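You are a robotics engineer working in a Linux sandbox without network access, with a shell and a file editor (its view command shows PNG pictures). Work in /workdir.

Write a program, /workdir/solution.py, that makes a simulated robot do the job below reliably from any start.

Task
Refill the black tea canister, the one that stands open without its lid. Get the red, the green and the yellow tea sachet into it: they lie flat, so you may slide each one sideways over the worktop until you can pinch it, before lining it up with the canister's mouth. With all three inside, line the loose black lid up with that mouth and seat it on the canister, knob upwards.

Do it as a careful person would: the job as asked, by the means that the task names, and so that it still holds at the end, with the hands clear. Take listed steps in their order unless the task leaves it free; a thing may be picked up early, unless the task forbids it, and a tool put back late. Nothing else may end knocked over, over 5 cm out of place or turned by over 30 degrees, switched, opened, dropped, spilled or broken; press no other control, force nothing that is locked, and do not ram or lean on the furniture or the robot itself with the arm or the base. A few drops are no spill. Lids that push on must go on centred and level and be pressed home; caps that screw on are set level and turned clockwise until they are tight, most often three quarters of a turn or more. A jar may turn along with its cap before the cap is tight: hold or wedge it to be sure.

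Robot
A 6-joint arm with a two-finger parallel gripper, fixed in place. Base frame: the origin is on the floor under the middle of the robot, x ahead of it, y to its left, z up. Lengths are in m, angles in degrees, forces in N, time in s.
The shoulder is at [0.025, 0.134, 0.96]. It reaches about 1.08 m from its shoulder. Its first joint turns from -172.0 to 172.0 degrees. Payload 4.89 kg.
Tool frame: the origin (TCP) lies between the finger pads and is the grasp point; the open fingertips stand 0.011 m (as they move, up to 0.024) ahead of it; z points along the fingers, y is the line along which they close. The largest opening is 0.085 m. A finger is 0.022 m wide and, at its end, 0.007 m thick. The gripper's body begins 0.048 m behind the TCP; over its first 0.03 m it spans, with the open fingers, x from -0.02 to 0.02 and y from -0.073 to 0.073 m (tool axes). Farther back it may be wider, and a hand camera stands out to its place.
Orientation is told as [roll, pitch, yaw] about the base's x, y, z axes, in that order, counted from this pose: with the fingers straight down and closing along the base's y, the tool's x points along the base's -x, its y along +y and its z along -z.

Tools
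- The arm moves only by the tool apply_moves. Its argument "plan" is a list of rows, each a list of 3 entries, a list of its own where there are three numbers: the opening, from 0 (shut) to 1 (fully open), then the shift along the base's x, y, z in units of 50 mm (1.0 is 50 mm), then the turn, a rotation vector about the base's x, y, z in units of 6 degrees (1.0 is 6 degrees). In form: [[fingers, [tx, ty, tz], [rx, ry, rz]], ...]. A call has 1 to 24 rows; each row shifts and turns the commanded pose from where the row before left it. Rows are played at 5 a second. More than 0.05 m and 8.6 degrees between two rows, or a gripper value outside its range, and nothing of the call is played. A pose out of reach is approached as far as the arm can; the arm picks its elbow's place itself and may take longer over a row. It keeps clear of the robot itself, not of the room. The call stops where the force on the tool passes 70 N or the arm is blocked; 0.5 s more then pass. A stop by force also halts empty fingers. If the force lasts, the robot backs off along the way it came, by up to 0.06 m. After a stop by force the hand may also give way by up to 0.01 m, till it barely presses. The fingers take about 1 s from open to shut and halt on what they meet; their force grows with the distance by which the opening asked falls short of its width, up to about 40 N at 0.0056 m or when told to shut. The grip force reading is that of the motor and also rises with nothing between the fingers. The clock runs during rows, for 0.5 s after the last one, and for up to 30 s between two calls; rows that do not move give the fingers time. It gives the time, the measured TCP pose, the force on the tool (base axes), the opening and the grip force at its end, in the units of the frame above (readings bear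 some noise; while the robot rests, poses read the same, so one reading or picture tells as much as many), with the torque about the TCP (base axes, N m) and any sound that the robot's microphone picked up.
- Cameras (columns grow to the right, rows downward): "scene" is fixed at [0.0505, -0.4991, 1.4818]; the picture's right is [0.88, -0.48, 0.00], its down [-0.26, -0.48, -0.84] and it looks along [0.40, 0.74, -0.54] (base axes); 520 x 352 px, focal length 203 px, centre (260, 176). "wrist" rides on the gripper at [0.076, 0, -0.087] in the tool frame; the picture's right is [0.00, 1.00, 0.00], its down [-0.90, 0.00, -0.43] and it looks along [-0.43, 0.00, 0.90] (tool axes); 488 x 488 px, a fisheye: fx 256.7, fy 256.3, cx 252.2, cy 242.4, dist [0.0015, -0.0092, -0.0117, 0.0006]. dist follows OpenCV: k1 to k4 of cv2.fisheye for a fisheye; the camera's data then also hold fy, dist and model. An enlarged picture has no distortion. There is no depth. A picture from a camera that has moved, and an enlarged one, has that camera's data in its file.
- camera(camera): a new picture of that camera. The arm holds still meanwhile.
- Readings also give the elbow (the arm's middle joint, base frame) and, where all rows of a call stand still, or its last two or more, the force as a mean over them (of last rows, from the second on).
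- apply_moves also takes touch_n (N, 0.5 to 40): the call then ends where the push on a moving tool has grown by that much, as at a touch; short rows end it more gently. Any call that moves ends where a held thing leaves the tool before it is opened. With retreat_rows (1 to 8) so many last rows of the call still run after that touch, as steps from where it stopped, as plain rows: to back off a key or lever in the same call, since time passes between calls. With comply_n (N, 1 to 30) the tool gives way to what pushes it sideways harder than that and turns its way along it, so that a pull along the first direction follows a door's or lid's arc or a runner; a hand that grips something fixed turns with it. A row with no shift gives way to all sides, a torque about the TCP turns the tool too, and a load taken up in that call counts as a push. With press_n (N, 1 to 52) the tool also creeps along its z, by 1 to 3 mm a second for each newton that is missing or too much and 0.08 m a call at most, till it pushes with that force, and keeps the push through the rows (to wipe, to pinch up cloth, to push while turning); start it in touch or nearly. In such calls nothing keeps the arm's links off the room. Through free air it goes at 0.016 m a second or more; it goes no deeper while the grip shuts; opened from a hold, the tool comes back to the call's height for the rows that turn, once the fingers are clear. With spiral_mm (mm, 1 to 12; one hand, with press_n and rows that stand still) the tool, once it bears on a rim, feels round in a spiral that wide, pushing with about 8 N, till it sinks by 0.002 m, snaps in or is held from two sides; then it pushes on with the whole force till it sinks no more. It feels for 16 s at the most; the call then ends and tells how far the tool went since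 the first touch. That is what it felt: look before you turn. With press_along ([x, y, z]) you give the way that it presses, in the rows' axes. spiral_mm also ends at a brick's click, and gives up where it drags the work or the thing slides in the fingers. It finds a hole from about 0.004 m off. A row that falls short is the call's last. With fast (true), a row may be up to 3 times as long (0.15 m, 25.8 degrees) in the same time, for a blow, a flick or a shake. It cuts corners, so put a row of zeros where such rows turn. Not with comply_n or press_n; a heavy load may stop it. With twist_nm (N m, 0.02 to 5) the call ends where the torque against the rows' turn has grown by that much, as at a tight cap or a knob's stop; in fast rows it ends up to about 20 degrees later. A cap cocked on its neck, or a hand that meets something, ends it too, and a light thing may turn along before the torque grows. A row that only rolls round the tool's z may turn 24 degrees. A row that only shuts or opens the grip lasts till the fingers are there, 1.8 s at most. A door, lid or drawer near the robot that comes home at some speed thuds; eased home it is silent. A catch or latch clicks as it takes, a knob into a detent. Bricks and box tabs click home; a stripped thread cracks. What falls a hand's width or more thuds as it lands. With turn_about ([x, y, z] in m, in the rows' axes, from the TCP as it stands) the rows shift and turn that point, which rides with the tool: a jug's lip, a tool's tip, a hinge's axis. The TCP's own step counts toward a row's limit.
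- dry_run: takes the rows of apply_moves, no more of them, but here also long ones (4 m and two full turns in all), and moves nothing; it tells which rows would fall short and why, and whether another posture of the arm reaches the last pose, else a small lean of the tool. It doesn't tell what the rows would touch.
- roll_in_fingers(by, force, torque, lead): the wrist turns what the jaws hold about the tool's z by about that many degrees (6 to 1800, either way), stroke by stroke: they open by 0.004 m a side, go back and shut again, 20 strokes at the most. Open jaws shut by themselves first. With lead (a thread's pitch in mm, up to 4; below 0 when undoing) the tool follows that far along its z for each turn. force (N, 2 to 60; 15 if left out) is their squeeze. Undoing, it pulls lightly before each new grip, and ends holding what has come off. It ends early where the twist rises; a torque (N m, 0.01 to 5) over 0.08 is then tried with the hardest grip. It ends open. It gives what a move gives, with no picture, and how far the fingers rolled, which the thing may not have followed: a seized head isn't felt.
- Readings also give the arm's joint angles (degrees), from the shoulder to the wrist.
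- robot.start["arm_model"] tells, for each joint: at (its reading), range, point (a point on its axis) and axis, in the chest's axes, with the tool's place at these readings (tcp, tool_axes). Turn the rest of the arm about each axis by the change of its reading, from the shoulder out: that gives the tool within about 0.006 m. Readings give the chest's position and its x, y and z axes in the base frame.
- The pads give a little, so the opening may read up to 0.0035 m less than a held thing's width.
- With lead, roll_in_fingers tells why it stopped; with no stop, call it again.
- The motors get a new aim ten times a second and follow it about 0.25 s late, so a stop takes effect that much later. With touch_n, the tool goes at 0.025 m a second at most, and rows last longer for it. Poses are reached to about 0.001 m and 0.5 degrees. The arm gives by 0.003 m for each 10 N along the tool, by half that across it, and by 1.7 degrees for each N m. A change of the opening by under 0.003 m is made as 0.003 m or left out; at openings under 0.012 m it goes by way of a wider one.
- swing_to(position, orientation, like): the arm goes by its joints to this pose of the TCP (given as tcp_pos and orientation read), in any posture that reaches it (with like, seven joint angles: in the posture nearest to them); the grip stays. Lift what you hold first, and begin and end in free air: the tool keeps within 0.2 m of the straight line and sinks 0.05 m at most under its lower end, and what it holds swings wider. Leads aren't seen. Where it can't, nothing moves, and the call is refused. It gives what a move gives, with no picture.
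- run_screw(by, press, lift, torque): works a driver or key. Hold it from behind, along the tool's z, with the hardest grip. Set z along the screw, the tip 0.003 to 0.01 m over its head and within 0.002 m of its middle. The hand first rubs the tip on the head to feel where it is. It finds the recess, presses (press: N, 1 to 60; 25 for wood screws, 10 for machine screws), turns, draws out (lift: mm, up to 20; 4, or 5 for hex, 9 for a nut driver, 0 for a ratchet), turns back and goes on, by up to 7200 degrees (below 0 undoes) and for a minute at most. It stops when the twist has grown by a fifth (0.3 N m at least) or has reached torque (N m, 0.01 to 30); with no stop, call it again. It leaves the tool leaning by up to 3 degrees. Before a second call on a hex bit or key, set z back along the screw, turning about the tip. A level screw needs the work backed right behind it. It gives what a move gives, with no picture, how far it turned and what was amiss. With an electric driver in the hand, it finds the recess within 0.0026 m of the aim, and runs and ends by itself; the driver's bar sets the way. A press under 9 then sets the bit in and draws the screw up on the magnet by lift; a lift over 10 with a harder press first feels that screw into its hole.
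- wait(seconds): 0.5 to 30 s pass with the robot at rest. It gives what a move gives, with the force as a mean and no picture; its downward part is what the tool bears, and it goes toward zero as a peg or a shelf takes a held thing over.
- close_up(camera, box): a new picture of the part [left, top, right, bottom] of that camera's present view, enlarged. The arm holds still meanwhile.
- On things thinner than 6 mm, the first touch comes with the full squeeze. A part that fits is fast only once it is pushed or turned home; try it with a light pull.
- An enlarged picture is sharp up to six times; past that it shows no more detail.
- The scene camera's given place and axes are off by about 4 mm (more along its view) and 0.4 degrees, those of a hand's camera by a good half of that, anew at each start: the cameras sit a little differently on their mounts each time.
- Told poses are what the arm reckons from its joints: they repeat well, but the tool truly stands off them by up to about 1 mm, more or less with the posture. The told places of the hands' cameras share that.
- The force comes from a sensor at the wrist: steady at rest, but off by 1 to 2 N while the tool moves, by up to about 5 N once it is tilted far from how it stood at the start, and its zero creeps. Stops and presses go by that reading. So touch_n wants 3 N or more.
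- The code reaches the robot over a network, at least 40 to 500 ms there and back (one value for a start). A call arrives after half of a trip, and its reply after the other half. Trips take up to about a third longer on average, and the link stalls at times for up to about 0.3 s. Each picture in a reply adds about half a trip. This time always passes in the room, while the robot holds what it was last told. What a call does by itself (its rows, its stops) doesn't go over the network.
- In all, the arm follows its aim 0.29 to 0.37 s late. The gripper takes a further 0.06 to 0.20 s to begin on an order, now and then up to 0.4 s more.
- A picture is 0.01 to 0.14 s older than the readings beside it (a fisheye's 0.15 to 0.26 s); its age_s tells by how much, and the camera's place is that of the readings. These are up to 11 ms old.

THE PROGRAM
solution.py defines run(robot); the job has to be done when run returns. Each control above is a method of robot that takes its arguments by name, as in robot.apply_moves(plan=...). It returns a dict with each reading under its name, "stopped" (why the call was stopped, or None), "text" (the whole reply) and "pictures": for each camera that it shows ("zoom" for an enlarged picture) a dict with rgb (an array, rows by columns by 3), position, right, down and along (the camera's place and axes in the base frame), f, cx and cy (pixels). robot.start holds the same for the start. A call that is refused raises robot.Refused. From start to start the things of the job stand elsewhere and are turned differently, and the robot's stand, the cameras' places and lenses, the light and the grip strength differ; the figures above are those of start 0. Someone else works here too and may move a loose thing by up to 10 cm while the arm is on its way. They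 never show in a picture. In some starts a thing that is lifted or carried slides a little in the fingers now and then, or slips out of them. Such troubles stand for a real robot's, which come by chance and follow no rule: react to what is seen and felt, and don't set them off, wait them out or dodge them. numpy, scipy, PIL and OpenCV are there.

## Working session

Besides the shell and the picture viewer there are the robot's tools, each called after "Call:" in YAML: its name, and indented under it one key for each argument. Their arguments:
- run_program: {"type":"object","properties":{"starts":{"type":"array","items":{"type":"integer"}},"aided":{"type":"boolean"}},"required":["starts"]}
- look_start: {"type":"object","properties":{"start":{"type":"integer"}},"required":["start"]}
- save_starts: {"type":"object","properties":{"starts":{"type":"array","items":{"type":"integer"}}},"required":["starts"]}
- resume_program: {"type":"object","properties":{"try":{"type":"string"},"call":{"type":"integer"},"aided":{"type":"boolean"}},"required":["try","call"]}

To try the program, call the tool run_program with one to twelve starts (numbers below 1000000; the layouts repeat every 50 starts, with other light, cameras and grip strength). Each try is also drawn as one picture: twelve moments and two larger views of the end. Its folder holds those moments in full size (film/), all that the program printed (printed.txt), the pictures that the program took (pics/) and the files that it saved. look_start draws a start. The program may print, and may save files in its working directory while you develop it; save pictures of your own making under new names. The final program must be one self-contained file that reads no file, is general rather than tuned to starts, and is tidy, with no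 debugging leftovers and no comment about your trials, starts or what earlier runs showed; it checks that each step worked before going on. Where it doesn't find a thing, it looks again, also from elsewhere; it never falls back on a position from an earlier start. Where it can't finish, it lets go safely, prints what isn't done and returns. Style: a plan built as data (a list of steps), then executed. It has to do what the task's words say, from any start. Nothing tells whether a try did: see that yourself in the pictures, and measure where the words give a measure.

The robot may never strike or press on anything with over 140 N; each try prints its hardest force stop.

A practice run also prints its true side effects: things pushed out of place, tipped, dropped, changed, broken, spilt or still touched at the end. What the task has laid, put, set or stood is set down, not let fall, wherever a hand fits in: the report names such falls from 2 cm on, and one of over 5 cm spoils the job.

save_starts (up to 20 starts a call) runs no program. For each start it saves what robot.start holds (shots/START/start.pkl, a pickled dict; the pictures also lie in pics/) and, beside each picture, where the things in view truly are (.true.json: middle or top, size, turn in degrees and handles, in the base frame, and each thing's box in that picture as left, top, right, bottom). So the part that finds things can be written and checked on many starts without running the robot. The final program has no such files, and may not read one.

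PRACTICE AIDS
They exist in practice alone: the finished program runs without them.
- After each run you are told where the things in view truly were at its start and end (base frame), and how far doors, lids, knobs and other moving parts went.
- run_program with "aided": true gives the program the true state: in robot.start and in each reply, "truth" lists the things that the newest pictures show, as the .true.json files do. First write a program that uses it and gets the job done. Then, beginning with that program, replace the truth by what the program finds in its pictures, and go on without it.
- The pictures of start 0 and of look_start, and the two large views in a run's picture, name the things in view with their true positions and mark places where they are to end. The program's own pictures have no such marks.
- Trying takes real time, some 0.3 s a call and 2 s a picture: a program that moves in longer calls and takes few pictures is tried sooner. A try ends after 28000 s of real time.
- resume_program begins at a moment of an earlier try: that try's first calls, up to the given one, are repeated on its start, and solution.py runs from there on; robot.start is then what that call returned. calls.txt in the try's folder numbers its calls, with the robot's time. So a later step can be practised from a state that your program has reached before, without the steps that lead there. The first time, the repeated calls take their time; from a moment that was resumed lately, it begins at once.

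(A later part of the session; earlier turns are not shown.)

```bash
cd /workdir/dev; cat src/30_see*
```

```text
# ---------------------------------------------------------------- pictures

def moved_frame(x, frame):
    """A frame (origin, axes) shifted by x[:3] and turned by x[3:], both along its own axes."""
    origin, axes = frame
    return origin + axes @ x[:3], axes @ Rotation.from_rotvec(x[3:]).as_matrix()


def level_grid(centre, span, step):
    line = np.arange(-span, span, step)
    return centre + np.stack(np.meshgrid(line, line, [0.0], indexing="ij"), -1)[:, :, 0]


def camera_axes(picture):
    return np.array([picture[k] for k in ("right", "down", "along")], float).T


def hand_parts(opening):
    """The corners, in the tool frame, of the parts of the hand that its camera sees."""
    face, tip = opening / 2, fingertip(opening)
    body = [(x, y, z) for x in (-0.02, 0.02) for y in (-0.04, 0.04) for z in (-0.064, -0.11)]
    pad = [(x, face + y, tip + z) for x in (-0.0115, 0.0115) for y in (-0.001, 0.008) for z in (0, -0.039)]
    back = [(x, face + y, tip + z) for x in (-0.008, 0.008)
            for y, z in ((0.013, -0.005), (0.03, -0.045), (0.005, -0.045))]
    link = [(x, y, z) for x in (-0.02, 0.02)
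            for y, z in ((face, tip - 0.04), (face + 0.033, tip - 0.043), (0.006, -0.075), (0.07, -0.09))]
    return [np.array(body)] + [np.array(part) * (1, side, 1) for part in (pad, back, link) for side in (1, -1)]


class View:
    """A picture of the hand camera, with the place of the tool and a corrected place of the camera."""

    def __init__(self, picture, reading, mount, error):
        self.data, self.opening = picture, reading["opening"]
        told = camera_axes(picture)
        self.tool = np.array(reading["tcp_pos"]), told @ mount[1].T
        self.told = self.tool[0] + self.tool[1] @ mount[0], told
        self.eye, self.axes = moved_frame(error, self.told)
        rgb = cv2.GaussianBlur(picture["rgb"].astype(np.float32), (0, 0), 0.7)
        low = rgb.min(2)
        bright = (low >= np.percentile(low, 80)) & (low <= np.percentile(low, 97))
        self.rgb = rgb / np.maximum(np.median(rgb[bright], axis=0), 1)
        self.value = self.rgb.max(2)
        self.open_air = self.lens_circle()
        for part in hand_parts(reading["opening"]):
            self.hide(part)

    def pixels(self, points, frame=None):
        eye, axes = frame or (self.eye, self.axes)
        x, y, z = np.moveaxis((points - eye) @ axes, -1, 0)
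        if self.data.get("model") == "fisheye":
            aside = np.maximum(np.hypot(x, y), 1e-9)
            angle = np.minimum(np.arctan2(aside, z), 1.3)
            scale = angle * np.polyval(np.append(self.data["dist"][::-1], 1), angle ** 2) / aside
        else:
            scale = 1 / np.maximum(z, 1e-3)
        return np.stack([self.data["cx"] + self.data["f"] * x * scale,
                         self.data["cy"] + self.data.get("fy", self.data["f"]) * y * scale], -1)

    def at(self, image, points, frame=None):
        """The image's values where these points appear; zero outside the picture."""
        uv = np.clip(self.pixels(points, frame), -9, 9999).astype(np.float32).reshape(-1, 2)
        rows = np.resize(uv, (len(uv) // 1024 + 1, 1024, 2))
        return cv2.remap(image, rows, None, cv2.INTER_LINEAR).ravel()[:len(uv)].reshape(points.shape[:-1])

    def clear(self, points):
        return self.at(self.open_air, points) > 0.9

    def lens_circle(self):
        mask = np.zeros(self.value.shape, np.float32)
        ring = self.eye + (1.65 * heading(np.arange(0, 360, 10.0)) + UP) @ self.axes.T
        return cv2.fillConvexPoly(mask, np.round(self.pixels(ring)).astype(np.int32), 1)

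    def hide(self, part):
        """Leave out what lies behind these points of the tool frame."""
        uv = np.clip(self.pixels(self.tool[0] + part @ self.tool[1].T), -3000, 3000)
        hull = cv2.convexHull(np.round(uv).astype(np.int32))
        cv2.fillConvexPoly(self.open_air, hull, 0)
        cv2.polylines(self.open_air, [hull], True, 0, 5)

    def colour(self, name):
        """From zero to one: how surely each pixel has this colour, even if glare has paled it."""
        hue = cv2.cvtColor(self.rgb, cv2.COLOR_RGB2HSV)[..., 0]
        chroma = (self.value - self.rgb.min(2)) / (self.value + 0.15)
        middle, spread, least = HUES[name]
        return np.float32(ramp(np.abs(wrap(hue - middle)), spread + 3, spread - 3) * ramp(chroma, least, 1.8 * least)
                          * ramp(self.value, 0.08, 0.14) * self.open_air)

    def tint(self, name):
        """A smooth measure of a colour, whose steps mark the edges of a thing of that colour."""
        return (self.rgb @ np.float32(TINTS[name])) / (self.value + 0.15)


def fit_outline(view, image, outline, start, spread, reaches, least):
    """Move a model's outline onto the steps down in an image.

    outline(x) gives points and their outward directions. The result is the fitted x and the
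    share of the outline that lies on a step of at least the given height.
    """
    x, share = np.array(start, float), 0.0
    for reach in reaches:
        points, outward = outline(x)
        offsets = np.linspace(-1.5 * reach, 1.5 * reach, 121)
        across = points[:, None] + offsets[:, None] * outward[:, None]
        sums = np.cumsum(view.at(image, across), axis=1)
        steps = (2 * sums[:, 20:-20] - sums[:, :-40] - sums[:, 40:]) / 20
        best = steps.argmax(1)
        good = (steps.max(1) > least) & (best > 0) & (best < 80) & view.clear(across[:, 40:81:10]).all(1)
        if good.sum() < 8:
            return x, 0.0
        found = points + (offsets[best + 20] + reach / 80)[:, None] * outward
        along = np.cross(np.linalg.svd(outward, full_matrices=False)[2][2], outward)
        sheet = unit(np.cross(found - view.eye, along))
        sheet /= (sheet * outward).sum(1, keepdims=True)
        scale = max(reach / 6, 0.0004)

        def misses(y):
            return ((outline(y)[0] - found) * sheet).sum(1)[good] / scale

        x = least_squares(lambda y: np.append(misses(y), (y - start) / spread), x, loss="cauchy",
                          x_scale=spread, max_nfev=12).x
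        share = (np.abs(misses(x)) * scale < max(reach / 3, 0.001)).sum() / len(points)
    return x, share


def silhouette(view, feet, profile, count):
    """Points on the outline of upright round things as the view sees them, and their outward directions."""
    outward = heading(np.arange(count) * 360.0 / count)
    radius, height = np.array(profile).T
    feet = np.asarray(feet)[..., None, :]
    out = (((feet - view.eye) * outward).sum(-1)[..., None] + radius) / np.maximum(
        view.eye[2] - feet[..., 2:] - height, 0.01)
    ring = out.argmax(-1)[..., None]
    return feet + radius[ring] * outward + height[ring] * UP, outward


def black_score(view, feet, profile, slack):
    """For each foot: the evidence that a black thing of this profile stands there, and how much is in view."""
    points, outward = silhouette(view, feet, profile, 28)
    inside, outside = points - slack * outward, points + slack * outward
    seen = view.clear(inside) & view.clear(outside)
    dark, light = view.at(view.value, inside), view.at(view.value, outside)
    edge = ramp((light + 0.04) / (dark + 0.04), 1.4, 2.4) - 1.5 * ramp(dark, 0.3, 0.5)
    return (edge * seen).mean(-1), seen.mean(-1)


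def has_left(view, foot, profile):
    """Whether the view shows bare worktop where a black thing should be."""
    points, outward = silhouette(view, foot, profile, 60)
    inside = points - 0.012 * outward
    bright = view.clear(inside) & (view.at(view.rgb.min(2), inside) > 0.4)
    return bright.sum() >= 7


def fit_black(view, foot, profile, reaches, lift=1e-5):
    """The foot of a black round thing fitted to its outline; lift is how far its height may differ."""
    return fit_outline(view, -np.sqrt(view.value), lambda x: silhouette(view, x, profile, 90), foot,
                       np.array([0.03, 0.03, lift]), reaches, 0.13)


def copper_at(view, centre, radius):
    """The share of a small level disc that is seen to look like copper."""
    disc = centre + radius * np.vstack([r * heading(np.arange(0, 360, 20.0)) for r in (0.3, 0.6, 0.85)])
    red, blue = (view.at(np.ascontiguousarray(view.rgb[..., k]), disc) for k in (0, 2))
    return np.mean(view.clear(disc) & (red - blue > 0.025 + 0.2 * red))


def sachet_outline(view, frame, blur):
    """Points on the outline of a sachet, whose frame lies in its middle, and their outward directions."""
    origin, axes = frame
    points, outward = [], []
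    for k, side in product((0, 1), (1, -1)):
        out = side * axes[:, k]
        edge = origin + out * (SACHET[k] / 2 - blur)
        near = np.sign((view.eye - edge) @ axes[:, 2]) * axes[:, 2] * (SACHET[2] / 2 - 0.001)
        edge = edge + (-near if (view.eye - edge) @ out > 0 else near)
        points.append(edge + np.linspace(-0.42, 0.42, 16)[:, None] * SACHET[1 - k] * axes[:, 1 - k])
        outward.append(np.tile(out, (16, 1)))
    return np.vstack(points), np.vstack(outward)


def fit_sachet(view, colour, frame, spread, reaches):
    """A sachet's frame fitted to its outline; spread bounds its shift and turn along its own axes."""
    blur = 0.004 * np.linalg.norm(frame[0] - view.eye) * 256 / view.data["f"]
    x, share = fit_outline(view, view.tint(colour), lambda x: sachet_outline(view, moved_frame(x[:6], frame), x[6]),
                           np.append(np.zeros(6), blur / 2), np.append(spread, blur / 4), reaches, 0.035)
    return moved_frame(x[:6], frame), share


def fit_lying(view, colour, frame):
    return fit_sachet(view, colour, frame, (0.02, 0.02, 1e-5, 1e-5, 1e-5, 0.3), (0.008, 0.004, 0.003))


def spot_sachet(view, colour, centre, span):
    """The best place and turn for a sachet lying within span of the centre, and its share of fitting outline."""
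    step = 0.003
    grid = level_grid(centre, span, step)
    evidence = view.at(view.colour(colour), grid + UP * SACHET[2] / 2)
    u, v = np.meshgrid(*[np.arange(-19, 20) * step] * 2, indexing="ij")
    best = (0.3, None, None)
    for turn in np.arange(0, 180, 10.0):
        c, s, _ = heading(turn)
        beyond = np.maximum(np.abs(c * u + s * v) - SACHET[0] / 2, np.abs(c * v - s * u) - SACHET[1] / 2)
        kernel = np.where(beyond < 0, np.where(beyond > -0.008, 1.3, 0.8), -1.0 * (beyond < 0.008))
        score = cv2.filter2D(evidence, -1, (kernel / (beyond < 0).sum()).astype(np.float32),
                             borderType=cv2.BORDER_CONSTANT)
        if score.max() > best[0]:
            best = score.max(), grid[np.unravel_index(score.argmax(), score.shape)], turn
    if best[1] is None:
        return None, 0.0
    frames = [(best[1], Rotation.from_euler("z", best[2] + k, degrees=True).as_matrix()) for k in (0, 90)]
    return max((fit_lying(view, colour, frame) for frame in frames), key=lambda fit: fit[1])


def glow_inside(view, foot, colour):
    """How strongly a colour shows on the dark floor of the canister, in grey levels."""
    floor = level_grid(foot + 0.015 * UP, 0.06, 0.004).reshape(-1, 3)
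    floor = floor[np.linalg.norm((floor - foot)[:, :2], axis=1) < 0.05]
    red, green, blue = cv2.GaussianBlur(view.data["rgb"].astype(np.float32), (0, 0), 4).transpose(2, 0, 1)
    glow = {"red": red - 2 * green + blue, "green": green - red,
            "yellow": np.minimum(2 * (green - blue), red - green)}[colour]
    return (view.at(glow, floor) * view.clear(floor)).max()


def pad_error(view):
    """The camera's shift and turn on its mount, from where the edges of the open finger pads appear."""
    face, tip = view.opening / 2, fingertip(view.opening)
    edges = (((-0.005, face, tip - 0.0012), (0.008, face, tip - 0.0012), (0, -1, 0)),
             ((-0.0105, face, tip - 0.008), (-0.0105, face, tip - 0.035), (0, -1, 0)),
             ((0.011, face + 0.0019, tip - 0.006), (0.011, face + 0.0019, tip - 0.034), (0, 1, 0)))
    lines = [np.array(edge) * (1, side, 1) @ view.tool[1].T for edge in edges for side in (1, -1)]
    points = view.tool[0] + np.vstack([np.linspace(a, b, 12) for a, b, _ in lines])
    along = np.repeat([unit(b - a) for a, b, _ in lines], 12, axis=0)
    outward = np.repeat([out for _, _, out in lines], 12, axis=0)
    image, spread = -np.sqrt(view.value), np.array([0.004, 0.004, 0.004, 0.001, 0.001, 0.005])

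    def contrast(shift):
        frame = moved_frame(np.append(shift, np.zeros(3)), view.told)
        return np.minimum(view.at(image, points - 0.001 * outward, frame)
                          - view.at(image, points + 0.001 * outward, frame), 0.3).mean()

    line = np.arange(-0.006, 0.0061, 0.001)
    error = np.append(max(product(line, line, line[::2]), key=contrast), np.zeros(3))
    for reach in (0.002, 0.001):
        frame = moved_frame(error, view.told)
        offsets = np.linspace(-reach, reach, 41)
        across = points[:, None] + offsets[:, None] * outward[:, None]
        steps = -np.gradient(cv2.GaussianBlur(view.at(image, across, frame), (15, 1), 2.5), axis=1)
        found = view.pixels(points + offsets[steps.argmax(1), None] * outward, frame)
        run = unit(view.pixels(points + 0.001 * along, frame) - view.pixels(points, frame))

        def misses(x):
            off = view.pixels(points, moved_frame(x, view.told)) - found
            return off[:, 0] * run[:, 1] - off[:, 1] * run[:, 0]

        error = least_squares(lambda x: np.append(misses(x) / 0.4, x / spread), error, loss="soft_l1",
                              x_scale=spread).x
    return error, np.mean(np.abs(misses(error)) < 1.0)



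def find_corner(view):
    """The frame (depth, right, up) at the inner corner of the L-shaped worktop, and its edges' contrast."""
    light = np.log(view.rgb.min(2) + 0.04)
    depth, right = np.meshgrid(np.arange(-0.1, 0.9, 0.004), np.arange(-0.3, 0.7, 0.004), indexing="ij")
    best, run = (-1.0, None), 100
    for turn in np.arange(38, 52.1, 0.5):
        axes = np.array([heading(turn), heading(turn - 90), UP]).T
        points = np.stack([depth, right, np.full_like(depth, TOP - EDGE_DROP)], -1) @ axes.T
        image, seen = view.at(light, points), view.clear(points)
        inward, sideways = (np.clip(np.gradient(image, axis=k), -0.4, 0.4) * seen for k in (0, 1))
        score = cv2.blur(inward, (run, 1), anchor=(run - 1, 0)) + cv2.blur(sideways, (1, run), anchor=(0, run - 1))
        score[:run] = score[:, :run] = 0
        if score.max() > best[0]:
            best = score.max(), (points[np.unravel_index(score.argmax(), score.shape)] * (1, 1, 0), axes)
    return best[::-1]
```

```bash
cd /workdir/dev; cat src/40_arm* src/50_room* src/55_ways*
```

```text
# ---------------------------------------------------------------- the arm's controls

class Arm:
    """The robot's controls in terms of poses, with its latest reading."""

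    def __init__(self, robot):
        self.robot, self.reading, self.grip = robot, robot.start, WIDEST
        picture = robot.start["pictures"]["wrist"]
        self.mount = (picture["position"] - self.pose[:3]) @ self.axes, self.axes.T @ camera_axes(picture)
        self.error = np.zeros(6)
        self.first_view = View(picture, self.reading, self.mount, self.error)

    @property
    def axes(self):
        return Rotation.from_euler("xyz", self.reading["orientation"], degrees=True).as_matrix() * (-1, 1, -1)

    @property
    def pose(self):
        """The measured pose; its yaw counts whole turns of the last joint."""
        x, y, z = self.axes.T
        pose = np.append(self.reading["tcp_pos"], (bearing(y) - 90, np.degrees(np.arctan2(x[2], -z[2]))))
        pose[3] += 360 * np.round((arm_posture(pose[None])[1][0] - self.reading["joint angles"][-1]) / 360)
        return pose

    @property
    def opening(self):
        return self.reading["opening"]

    def row(self, shift=(0, 0, 0), turn=(0, 0, 0)):
        return [float(self.grip / WIDEST), [float(s) / 0.05 for s in shift], [float(t) / 6 for t in turn]]

    def play(self, rows, **options):
        """Play the rows; the result is why the arm stopped short, or None."""
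        for first in range(0, len(rows), 24):
            try:
                self.reading = self.robot.apply_moves(plan=rows[first:first + 24], **options)
            except self.robot.Refused as refusal:
                raise Setback(f"a move was refused: {refusal}") from None
            if self.reading["stopped"]:
                return self.reading["stopped"]
        return None

    def move(self, *goals, step=0.04, **options):
        """Follow straight lines through the goals; the result is why the arm stopped short, or None."""
        here, axes, rows = self.pose, self.axes, []
        for goal in goals:
            for pose in between(here, goal, step, 7.0)[1:]:
                turn = Rotation.from_matrix(tool_axes(pose) @ axes.T).as_rotvec(degrees=True)
                rows.append(self.row(pose[:3] - here[:3], turn))
                here, axes = pose, tool_axes(pose)
            rows.append(self.row())
        return self.play(rows + [self.row()], **options)

    def go(self, *goals, **options):
        """Move, and insist on arriving."""
        stopped = self.move(*goals, **options)
        if not stopped and np.linalg.norm(self.pose[:3] - goals[-1][:3]) > 0.0015:
            stopped = self.move(goals[-1], **options)
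        if stopped or not near(self.pose, goals[-1]):
            raise Setback(f"the arm did not arrive: {stopped or 'it fell short'}")

    def touch(self, goal, force=4):
        """Go gently towards a goal until something is felt."""
        if not self.move(goal, step=0.004, touch_n=force):
            raise Setback("nothing was felt where a touch was due")

    def press(self, force, **options):
        return self.play([self.row()] * 10, press_n=force, press_along=[0, 0, -1], **options)

    def set_grip(self, opening):
        if abs(opening - self.grip) > 0.001:
            self.grip = opening
            self.play([self.row()] * 5)

    def view(self, box=None):
        reply = self.robot.close_up(camera="wrist", box=box) if box else self.robot.camera(camera="wrist")
        return View(reply["pictures"]["zoom" if box else "wrist"], self.reading, self.mount, self.error)


# ---------------------------------------------------------------- what is known of the room

def kind(name):
    return name.split()[0]


class Room:
    """The kitchen's frame, the feet of the black things and the frames of the lying sachets."""

    def __init__(self):
        self.kitchen, self.feet, self.sachets = None, {}, {}

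    def local(self, points):
        return (points - self.kitchen[0]) @ self.kitchen[1]

    def place(self, depth, right, up):
        return self.kitchen[0] + self.kitchen[1] @ (depth, right, up)

    def exposure(self, points):
        """How far these points stray at most from where a falling thing would stay on the worktop."""
        return max(box_gap(self.local(points), *SAFE_GROUND).max(), 0)

    def gap(self, points, skip=None):
        """Each point's distance from everything but the thing to skip."""
        local = self.local(points)
        gaps = [box_gap(local, *box) for box in FITTINGS]
        gaps += [cone_gap(points, foot, *cone) for name, foot in self.feet.items() if name != skip
                 for cone in KEEP_OUT[kind(name)]]
        gaps += [box_gap((points - origin) @ axes, -SACHET / 2, SACHET / 2) - 0.002
                 for colour, (origin, axes) in self.sachets.items() if colour != skip]
        return np.min(gaps, 0)

    def spare(self, poses, opening, load, skip):
        """For each pose, the least room left: to things, to the arm's full stretch, to its last joint's stop."""
        stretch, roll, links = arm_posture(poses)
        balls = np.vstack([hand_balls(opening), load])
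        radii = np.append(balls[:, 3], np.full(links.shape[1], LINK_RADIUS))
        gaps = self.gap(np.hstack([placed(balls, poses), links]), skip) - radii
        return np.min([gaps.min(1), (REACH - stretch) / 2, (ROLL_LIMIT - np.abs(roll)) / 500], 0)

    def cheapest(self, ways, skip=None, taken=None, least=0.0):
        """The cheapest way that is clear, or None. Tight ways cost more, the way already taken costs less."""
        best, lowest = None, np.inf
        priced = [(way.cost - 1.5 * bool(taken and all(map(near, way.poses, taken.poses))), way) for way in ways]
        for cost, way in sorted(priced, key=lambda pair: pair[0]):
            if cost >= lowest:
                break
            poses = np.vstack([between(a, b, 0.02, 10) for a, b in zip(way.poses, way.poses[1:])])
            spare = self.spare(poses, way.opening, way.load, skip).min()
            cost += 1.2 * ramp(spare, 0.012, 0.0) + 100 * max(-spare, 0)
            if spare >= least and cost < lowest:
                best, lowest = way, cost
        return best

    def route(self, start, goal, opening, load):
        """Poses that lead up from the start and over to the goal: directly, or turning the hand at a hub."""
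        ways = []
        for slant in (0, 1):
            up = raised(start, TRAVEL, slant)
            routes = [[up, goal]]
            for spot in HUBS:
                hub = self.place(*spot, max(min(up[2], goal[2]), TRAVEL))
                routes.append([up, np.append(hub, up[3:]), np.append(hub, goal[3:]), goal])
            for poses in routes:
                places = np.array([start] + poses)[:, :3]
                cost = np.linalg.norm(np.diff(places, axis=0), axis=1).sum() + 0.2 * len(poses)
                ways.append(Way(cost + (10 * self.exposure(places[1:]) if len(load) else 0),
                                [start] + poses, opening, load))
        way = self.cheapest(ways, least=min(self.spare(np.array([start, goal]), opening, load, None).min(), 0) - 0.003)
        if way is None:
            raise Setback("there is no clear route for the arm")
        return way.poses[1:]

    def search_black(self, views, name, centre, span):
        """The likeliest foot of a black thing around the centre, clear of the other ones; or None."""
        profile = PROFILES[kind(name)]
        feet = level_grid(centre * (1, 1, 0) + TOP * UP, span, 0.008).reshape(-1, 3)
        free = box_gap(self.local(feet), *WORK_AREA) < 0
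        for other, foot in self.feet.items():
            if other != name:
                free &= np.linalg.norm((feet - foot)[:, :2], axis=1) > (0.13 if other == "kettle" else 0.105)
        feet = feet[free]
        if len(feet) == 0:
            return None
        evidence, seen = np.array([black_score(view, feet, profile, 0.008) for view in views]).transpose(1, 0, 2)
        score = evidence.sum(0) / (seen.sum(0) + 0.3)
        best = score.argmax()
        if score[best] < (0.52 if name == "lid" else 0.45):
            return None
        foot, share = fit_black(views[evidence[:, best].argmax()], feet[best], profile, (0.012, 0.005))
        return foot if share > 0.4 else feet[best]

    def take_stock(self, views):
        """Find the kettle, the canisters and the lid anew. The open canister is the one without a knob."""
        known, self.feet, middle = self.feet.get("canister"), {}, self.place(0.28, 0.0, TOP)
        for name in ("kettle", "closed 1", "closed 2", "closed 3", "lid"):
            foot = self.search_black(views, name, middle, 0.55)
            if foot is not None:
                self.feet[name] = foot
        knobs = {name: max(copper_at(view, foot + (SEATED + KNOB_HEIGHT) * UP, KNOB_RADIUS) for view in views)
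                 for name, foot in self.feet.items() if name.startswith("closed")}
        if known is not None:
            knobs = {name: knob for name, knob in knobs.items() if np.linalg.norm(self.feet[name] - known) < 0.125}
        name = min(knobs, key=knobs.get, default=None)
        if name is None or known is None and knobs[name] > 0.15:
            self.feet.update({} if known is None else {"canister": known})
            raise Setback("no open canister is seen")
        self.feet["canister"] = self.feet.pop(name)
        if "lid" not in self.feet and knobs[name] > 0.1:
            self.feet["lid"] = self.feet["canister"] + SEATED * UP

    def track(self, view):
        """Follow the canisters and the lid if someone has moved them."""
        for name, foot in self.feet.items():
            if name != "kettle" and has_left(view, foot, PROFILES[kind(name)]):
                foot = self.search_black([view], name, foot, 0.13)
                if foot is None:
                    raise Setback(f"the {name} is no longer where it was")
                self.feet[name] = foot

    def search_sachet(self, view, colour):
        return spot_sachet(view, colour, self.place(0.25, -0.05, TOP + SACHET[2] / 2), 0.42)


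# ---------------------------------------------------------------- ways to take and to bring things

def yaws_at(point, first, step):
    """The yaws, in steps from the first, that the last joint may allow at this place."""
    yaws = first + step * np.arange(-540 // step, 540 // step)
    return yaws[np.abs(yaws - bearing(point - AXIS) + 10) < 185]


def in_hand(frame, pose):
    """A frame of the room as seen from the tool."""
    return (frame[0] - pose[:3]) @ tool_axes(pose), tool_axes(pose).T @ frame[1]


def load_balls(name, frame):
    """Balls along the edge of the lid or of a sachet."""
    if name == "lid":
        points, radius = (LID_RADIUS - 0.005) * heading(np.arange(0, 360, 30.0)) + LID_PLUG * UP, LID_PLUG
    else:
        points, radius = np.array(list(product((-0.5, 0, 0.5), (-0.5, 0, 0.5), (0,)))) * SACHET, SACHET[2] / 2
    return np.column_stack([frame[0] + points @ frame[1].T, np.full(len(points), radius)])


def width_across(frame, yaw):
    """The side of a sachet that fingers at this yaw close on."""
    return SACHET[np.abs(heading(yaw + 90) @ frame[1]).argmax()]


def way_down(cost, poses, hover, slant, opening, load=NO_LOAD):
    """A way from the travel height down to a hover and on through the poses."""
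    above = shifted(poses[0], hover * UP)
    return Way(cost + 0.05 * slant, [raised(above, TRAVEL, slant), above, *poses], opening, load)


def pinch_ways(colour, frame):
    """Ways to pinch a lying sachet by two opposite edges."""
    origin, axes = frame
    for yaw, pitch, along, play, slant in product(yaws_at(origin, bearing(axes[:, 0]), 90),
                                                  (0, 12, -12, 24, -24, 35, -35, 45), (0, 0.01, -0.01),
                                                  (0.013, 0.008), (0, 1)):
        width = width_across(frame, yaw)
        grip = fingers_on(origin + along * heading(yaw) - SACHET[2] / 2 * UP, width + play, yaw, pitch)
        cost = (pitch / 26) ** 2 + 30 * abs(along) + 40 * width - 80 * play + abs(yaw + 110) / 1000
        load = load_balls(colour, in_hand((origin + 0.025 * UP, axes), grip))
        yield way_down(cost, [grip], 0.03, slant, width + play, load)


def slide_ways(room, colour):
    """Ways to drag a sachet by its upper face towards more open ground."""
    origin, axes = room.sachets[colour]
    edge = load_balls(colour, (origin, axes))[:, :3]
    for direction in heading(np.arange(0, 360, 30.0)):
        swept = edge + np.array([0.02, 0.04, 0.06])[:, None, None] * direction
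        if room.gap(swept, colour).min() < min(room.gap(edge, colour).min(), 0) - 0.001:
            continue
        goal = origin + 0.05 * direction
        worth = (min(room.gap(goal, colour), 0.1) - 2 * room.exposure(goal)
                 - max(np.linalg.norm((goal - AXIS)[:2]) - 0.78, 0))
        for yaw, pitch, slant in product(yaws_at(origin, 0, 45), (0, 15, -15, 30, -30), (0, 1)):
            start = fingers_on(origin - 0.018 * direction + SACHET[2] / 2 * UP, 0.0, yaw, pitch)
            yield way_down(abs(pitch) / 30 - 60 * worth, [start, shifted(start, 0.06 * direction)], 0.05, slant, 0.0)


def knob_pose(foot, yaw, pitch):
    """The pose that holds the lid's knob with the fingertips just clear of its dome."""
    back = (LID_DOME + 0.002 + finger_drop(2 * KNOB_RADIUS, pitch) - KNOB_HEIGHT) / np.cos(np.radians(pitch))
    return pose_with((0, 0, back), foot + KNOB_HEIGHT * UP, yaw, pitch)


def knob_ways(foot, pitches):
    """Ways to grip the lid's knob."""
    for yaw, pitch, slant in product(yaws_at(foot, 0, 15), pitches, (0, 1)):
        grip = knob_pose(foot, yaw, pitch)
        load = load_balls("lid", in_hand((foot + 0.02 * UP, np.eye(3)), grip))
        yield way_down(abs(pitch - 15) / 40 + abs(yaw + 110) / 300, [grip], 0.045, slant, 0.062, load)


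def holding_over(point, middle, load, yaw, pitch):
    """The pose that holds a load's middle over a point, with load and fingers just above it."""
    pose = pose_with(middle, point, yaw, pitch)
    lowest = (placed(load, pose[None])[0, :, 2] - load[:, 3]).min(initial=pose[2] - finger_drop(0.0, pitch))
    return shifted(pose, (point[2] + 0.016 - lowest) * UP)


def mouth_ways(room, middle, load, opening, pitches, stops, yaw_now):
    """Ways that come level towards the canister's mouth, with stops at these distances before it."""
    canister = room.feet["canister"]
    for yaw, pitch in product(yaws_at(canister, 0, 15), pitches):
        over = holding_over(canister + CANISTER_HEIGHT * UP, middle, load, yaw, pitch)
        poses = [raised(shifted(over, back * heading(yaw)), TRAVEL) for back in stops] + [over]
        cost = abs(pitch - 10) / 40 + abs(yaw - yaw_now) / 400 + 10 * room.exposure(np.array(poses)[:, :3])
        yield Way(cost, poses, opening, load)


def set_down_ways(room, middle, load, opening, taken_at):
    """Ways to set a load down as it was taken, on free worktop near where it came from."""
    for spot, slant in product(level_grid(taken_at[:3] * (1, 1, 0) + TOP * UP, 0.15, 0.05).reshape(-1, 3), (0, 1)):
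        cost = 10 * np.linalg.norm(spot - taken_at[:3]) + 50 * room.exposure(spot)
        yield way_down(cost, [holding_over(spot, middle, load, *taken_at[3:])], 0.02, slant, opening, load)
```

```bash
cd /workdir/dev; cat src/60_job* src/70_run*
```

```text
# ---------------------------------------------------------------- the steps of the job

Held = namedtuple("Held", "name frame width taken_at")


class Job:
    """The steps. Each checks its own outcome and raises Setback if it is not as it should be."""

    def __init__(self, robot):
        self.arm, self.room, self.held = Arm(robot), Room(), None
        self.pinches, self.inside, self.second_go = dict.fromkeys(HUES, 0), set(), False

    # ---- moving and looking

    @property
    def load(self):
        return load_balls(*self.held[:2]) if self.held else NO_LOAD

    def travel(self, goal):
        poses = self.room.route(self.arm.pose, goal, self.arm.opening, self.load)
        self.arm.go(*poses, step=0.025 if self.held else 0.04)
        self.check_hold()

    def view_from(self, depth, right, up, yaw, pitch, box=None):
        yaw += bearing(self.room.kitchen[1][:, 0])
        self.travel(pose_with(self.arm.mount[0], self.room.place(depth, right, up), yaw, pitch))
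        return self.arm.view(box)

    def look(self):
        """Take a picture from here, and bring the held thing, the canister and the lid up to date."""
        view = self.arm.view()
        if self.held:
            self.measure_load(view)
            middle = self.load[:, :3].mean(0)
            view.hide(middle + 1.1 * (self.load[:, :3] - middle))
        self.room.track(view)
        return view

    def check_hold(self):
        if self.held and self.arm.opening < self.held.width - 0.002:
            name, self.held = self.held.name, None
            raise Setback(f"the {name} has slipped from the fingers")

    def measure_load(self, view):
        """Find how the held thing sits in the fingers."""
        (tcp, axes), (origin, turn) = view.tool, self.held.frame
        frame = tcp + axes @ origin, axes @ turn
        if self.held.name == "lid":
            foot, share = fit_black(view, frame[0], PROFILES["lid"], (0.008, 0.004, 0.002), 0.002)
            frame = foot, frame[1]
        else:
            frame, share = fit_sachet(view, self.held.name, frame, (0.005, 0.005, 0.003, 0.1, 0.1, 0.03),
                                      (0.01, 0.005, 0.002))
        if share > 0.3:
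            self.held = self.held._replace(frame=((frame[0] - tcp) @ axes, axes.T @ frame[1]))

    def measure_black(self, view, name):
        foot, share = fit_black(view, self.room.feet[name], PROFILES[name], (0.012, 0.005, 0.002))
        if share < 0.3:
            raise Setback(f"the {name}'s outline is not clear")
        self.room.feet[name] = foot

    def measure_sachets(self, view, wanted):
        """Refine the places of the sachets in view, and insist on seeing the wanted one."""
        for colour, known in list(self.room.sachets.items()):
            frame, share = fit_lying(view, colour, known)
            if share < 0.85:
                other, better = spot_sachet(view, colour, known[0], 0.17)
                if better > share + 0.12:
                    frame, share = other, better
            if share > (0.45 if colour == wanted else 0.8):
                self.room.sachets[colour] = frame
            elif colour == wanted:
                raise Setback(f"the {colour} sachet is no longer where it was")

    def approach(self, name, ways):
        """Bring the hand down to a hover over a thing, looking on the way.

        ways() lists the ways to it as it lies at present. The result is the one taken, or None if none is clear.
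        """
        way = None
        for _ in range(9):
            taken, way = way, self.room.cheapest(ways(), name, way)
            if way is None or taken and near(self.arm.pose, way.poses[1]):
                return way
            if taken and near(self.arm.pose, way.poses[0]):
                self.arm.set_grip(way.opening)
                self.arm.go(way.poses[1], touch_n=6)
            else:
                self.travel(way.poses[0])
            view = self.look()
            if name == "lid":
                self.measure_black(view, name)
            else:
                self.measure_sachets(view, name)
        raise Setback(f"the {name} does not keep its place")

    def take(self, name, frame, width, opening):
        """Close the fingers on a thing of this width."""
        self.arm.set_grip(opening)
        if not width - 0.0025 < self.arm.opening < width + 0.003:
            raise Setback(f"the fingers did not close on the {name}: they stand {self.arm.opening:.4f} m apart")
        pose = self.arm.pose
        origin, axes = in_hand(frame, pose)
        self.held, self.second_go = Held(name, (origin * (1, 0, 1), axes), self.arm.opening, pose), False
        self.room.feet.pop(name, None)
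        self.room.sachets.pop(name, None)
        self.arm.go(shifted(pose, 0.03 * UP), step=0.01)
        self.check_hold()

    def let_go(self, play):
        width, self.held = self.arm.opening, None
        self.arm.set_grip(min(width + play, WIDEST))

    # ---- getting to know the room

    def find_kitchen(self):
        """Find the worktop's inner corner, looking from above it until two looks agree."""
        self.room.kitchen, _ = find_corner(self.arm.first_view)
        for _ in range(4):
            before = self.room.kitchen[0]
            self.room.kitchen, contrast = find_corner(self.view_from(*OVERVIEW))
            if contrast > 0.3 and np.linalg.norm(self.room.kitchen[0] - before) < 0.04:
                return
        raise Setback("the worktop's corner is not clear")

    def calibrate(self):
        """Correct the camera's place on the hand by how it sees the finger pads against the bare worktop."""
        error, share = pad_error(self.view_from(*PLAIN_SPOT, box=PADS_IN_PICTURE))
        if share > 0.5:
            self.arm.error = error

    def survey(self):
        views = [self.view_from(*spot) for spot in SURVEY_SPOTS]
        self.room.take_stock(views)
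        shares, self.room.sachets = dict.fromkeys(HUES, 0.45), {}
        for view in views:
            for colour in [colour for colour in HUES if shares[colour] < 0.95 and colour not in self.inside]:
                frame, share = self.room.search_sachet(view, colour)
                if share > shares[colour]:
                    shares[colour], self.room.sachets[colour] = share, frame

    def peek(self):
        """Look straight down into the canister."""
        eye = self.room.feet["canister"] + (CANISTER_HEIGHT + 0.17) * UP
        here, ways = self.arm.pose, []
        for yaw, pitch in product(yaws_at(eye, here[3], 15), range(0, 60, 10)):
            pose = pose_with(self.arm.mount[0], eye, yaw, pitch)
            ways.append(Way(np.abs(pose - here)[3:].sum() / 100, [pose, pose], self.arm.opening, NO_LOAD))
        way = self.room.cheapest(ways)
        if way is None:
            raise Setback("the camera cannot be brought over the canister")
        self.travel(way.poses[0])
        return self.look()

    def locate(self, colour):
        """Look from more places for a sachet that has not been seen, and at last in the canister itself."""
        for spot in SEARCH_SPOTS:
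            if self.held or colour in self.room.sachets:
                return
            view = self.view_from(*spot)
            self.room.track(view)
            frame, share = self.room.search_sachet(view, colour)
            if share > 0.5:
                self.room.sachets[colour] = frame
        if colour not in self.room.sachets:
            if glow_inside(self.peek(), self.room.feet["canister"], colour) < GLOW:
                raise Setback(f"the {colour} sachet is seen neither on the worktop nor in the canister")
            self.inside.add(colour)

    # ---- the sachets

    def slide(self, colour):
        """Drag a sachet a few centimetres towards open ground with the shut fingertips."""
        way = self.approach(colour, lambda: slide_ways(self.room, colour))
        if way is None:
            raise Setback(f"there is no room to reach the {colour} sachet")
        start, end = way.poses[2:]
        self.arm.go(shifted(start, 0.015 * UP), touch_n=6)
        self.arm.touch(shifted(start, -0.004 * UP))
        self.arm.move(shifted(self.arm.pose, (end - start)[:3]), step=0.006, press_n=4, press_along=[0, 0, -1])
        self.arm.go(shifted(self.arm.pose, 0.06 * UP))
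        self.measure_sachets(self.look(), colour)

    def pinch(self, colour):
        """Pinch a sachet by two edges, sliding it first if it is hemmed in or has proved hard to take."""
        if self.held:
            return
        self.pinches[colour] += 1
        if self.pinches[colour] % 3 == 0:
            self.slide(colour)
        for _ in range(6):
            way = self.approach(colour, lambda: pinch_ways(colour, self.room.sachets[colour]))
            if way is not None:
                break
            self.slide(colour)
        else:
            raise Setback(f"the {colour} sachet stays hemmed in")
        grip, frame = way.poses[2], self.room.sachets[colour]
        width = width_across(frame, grip[3])
        self.arm.set_grip(way.opening)
        self.arm.go(way.poses[1], shifted(grip, 0.012 * UP), step=0.01)
        self.arm.touch(shifted(grip, -0.006 * UP))
        if abs(self.arm.pose[2] - grip[2]) > 0.003:
            raise Setback(f"a finger came down on something beside the {colour} sachet")
        swing = finger_drop(width, grip[4]) - finger_drop(self.arm.opening, grip[4])
        self.arm.go(shifted(self.arm.pose, (swing + 0.0008) * UP))
        self.take(colour, frame, width, width - 0.0035)

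    def line_up(self, pitches, stops):
        """Bring the held thing over the canister's mouth, looking at both from the stops on the way."""
        way, stop = None, 0
        for _ in range(10):
            way = self.room.cheapest(mouth_ways(self.room, self.held.frame[0], self.load, self.arm.opening,
                                                pitches, stops, self.arm.pose[3]), taken=way)
            if way is None:
                raise Setback("there is no clear way to the canister's mouth")
            stop = next((k + 1 for k, pose in enumerate(way.poses[:-1]) if stop and near(self.arm.pose, pose)), 0)
            if stop == len(stops):
                self.arm.go(raised(way.poses[-1], TRAVEL), way.poses[-1], step=0.02)
                return self.check_hold()
            self.travel(way.poses[stop])
            view = self.look()
            stop += 1
            if stop == len(stops) and near(self.arm.pose, way.poses[-2]):
                self.measure_black(view, "canister")
        raise Setback("the canister does not keep its place")

    def line_up_sachet(self, colour):
        self.line_up((0, 10, 20, 30, 40, 50), (0.09,))

    def let_in(self, colour):
        """Lower the sachet into the mouth as far as the hand fits, and let go of it."""
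        canister, over = self.room.feet["canister"], self.arm.pose
        poses = np.array([shifted(over, -depth * UP) for depth in np.arange(0, 0.14, 0.002)])
        balls = hand_balls(self.held.width + 0.008)
        gaps = cone_gap(placed(balls, poses), canister, 0.068, RIM - 0.002, CANISTER_HEIGHT, True) - balls[:, 3]
        deepest = poses[np.argmax(gaps.min(1) < 0.006)]
        self.arm.move(deepest, touch_n=4)
        self.check_hold()
        if self.arm.pose[2] > deepest[2] + 0.012:
            raise Setback(f"the {colour} sachet caught on the rim")
        self.let_go(0.007)
        self.arm.go(raised(over, TRAVEL), step=0.02)

    def check_inside(self, colour):
        view = self.peek()
        print("glow", colour, [round(float(glow_inside(view, self.room.feet["canister"], c)), 1) for c in HUES])
        if glow_inside(view, self.room.feet["canister"], colour) < GLOW:
            self.survey()
            if colour in self.room.sachets:
                raise Setback(f"the {colour} sachet lies outside the canister")
        self.inside.add(colour)

    # ---- the lid

    def grip_lid(self):
        if self.held:
            return
        if "lid" not in self.room.feet:
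            raise Setback("the lid is not seen")

        def ways():
            pitches = []
            for pitch in (0, 10, 20, 30, 40):
                frame = in_hand((np.zeros(3), np.eye(3)), knob_pose(np.zeros(3), 0, pitch))
                if self.room.cheapest(mouth_ways(self.room, frame[0], load_balls("lid", frame), 2 * KNOB_RADIUS,
                                                 (pitch,), LID_STOPS, 0), "lid", least=0.008):
                    pitches.append(pitch)
            return knob_ways(self.room.feet["lid"], pitches)

        way = self.approach("lid", ways)
        if way is None:
            raise Setback("there is no room to reach the lid's knob")
        self.arm.go(*way.poses[1:], step=0.01, touch_n=5)
        self.take("lid", (self.room.feet["lid"], np.eye(3)), 2 * KNOB_RADIUS, 0.0)

    def line_up_lid(self):
        self.line_up((self.held.taken_at[4],), LID_STOPS)

    def seat_lid(self):
        """Lower the lid until it bears, feel for the mouth if it sits on the rim, and press it home."""
        canister, over = self.room.feet["canister"], self.arm.pose
        seated = pose_with(self.held.frame[0], canister + SEATED * UP, *over[3:])
        self.arm.touch(shifted(seated, -0.012 * UP), 5)
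        if self.arm.pose[2] > seated[2] + 0.003:
            self.arm.press(12, spiral_mm=5)
        self.arm.press(15)
        if self.arm.pose[2] > seated[2] + 0.003:
            raise Setback("the lid sits on the rim")
        self.let_go(0.02)
        self.arm.go(shifted(self.arm.pose, 0.05 * UP), step=0.015)

    def press_home(self):
        """Press on the knob with the shut fingertips; its height tells whether the lid is home."""
        self.look()
        self.arm.set_grip(0.0)
        home = fingers_on(self.room.feet["canister"] + (SEATED + LID_HEIGHT) * UP, 0.0, *self.arm.pose[3:])
        self.arm.go(shifted(home, 0.015 * UP), step=0.015)
        self.arm.touch(shifted(home, -0.008 * UP))
        self.arm.press(20)
        self.arm.go(shifted(home, 0.01 * UP))
        self.arm.touch(shifted(home, -0.008 * UP))
        proud = self.arm.pose[2] - home[2]
        self.arm.go(shifted(home, 0.04 * UP))
        if abs(proud) > 0.0025:
            raise Setback(f"the lid's knob stands {proud * 1000:.1f} mm higher than when seated")

    def withdraw(self):
        self.arm.set_grip(WIDEST)
        self.view_from(*SURVEY_SPOTS[1])

    # ---- after a setback

    def set_down(self):
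        way = self.room.cheapest(set_down_ways(self.room, self.held.frame[0], self.load, WIDEST, self.held.taken_at))
        if way is not None:
            self.travel(way.poses[0])
            self.arm.go(way.poses[1], touch_n=6)
        self.arm.move(np.append((*self.arm.pose[:2], TOP), self.arm.pose[3:]), step=0.005, touch_n=4)
        self.let_go(0.01)

    def free_hand(self):
        """Set down what is held, and loosen the fingers from whatever else they may have caught."""
        with suppress(Setback):
            self.check_hold()
        if self.held:
            self.set_down()
        elif self.arm.opening > self.arm.grip + 0.001:
            self.let_go(0.01)
        self.arm.go(shifted(self.arm.pose, 0.03 * UP * (self.arm.pose[2] < TRAVEL)), step=0.01)

    def recover(self):
        """Give a thing that is still held a second go; else free the hand and take stock again."""
        with suppress(Setback):
            self.check_hold()
        if self.held and not self.second_go:
            self.second_go = True
            self.arm.go(shifted(self.arm.pose, 0.03 * UP), step=0.01)
        elif self.room.feet:
            self.free_hand()
            self.travel(raised(self.arm.pose, TRAVEL))
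            self.arm.set_grip(WIDEST)
            self.survey()


# ---------------------------------------------------------------- the plan

Task = namedtuple("Task", "goal steps arguments needs")

SURVEY = Task("the worktop is surveyed", [Job.find_kitchen, Job.calibrate, Job.survey], (), [])
SACHETS = [Task(f"the {colour} sachet is in the canister",
                [Job.locate, Job.pinch, Job.line_up_sachet, Job.let_in, Job.check_inside], (colour,), [SURVEY])
           for colour in ("red", "green", "yellow")]
PLAN = [SURVEY, *SACHETS,
        Task("the lid is seated", [Job.grip_lid, Job.line_up_lid, Job.seat_lid, Job.press_home], (), SACHETS),
        Task("the hand is clear", [Job.withdraw], (), [SURVEY])]
ATTEMPTS = 6


def carry_out(job, task):
    """Run a task's steps, starting over after each setback; the result tells whether it is done."""
    for attempt in range(ATTEMPTS):
        try:
            if attempt:
                job.recover()
            for step in task.steps:
                if not job.inside.intersection(task.arguments):
                    step(job, *task.arguments)
            return True
        except Setback as setback:
            print(f"Setback: {setback}.")
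    with suppress(Setback):
        job.free_hand()
    return False


def run(robot):
    job, done = Job(robot), []
    for task in PLAN:
        if all(need in done for need in task.needs) and carry_out(job, task):
            done.append(task)
        print(f"{'Done' if task in done else 'NOT DONE'}: {task.goal}.")
```

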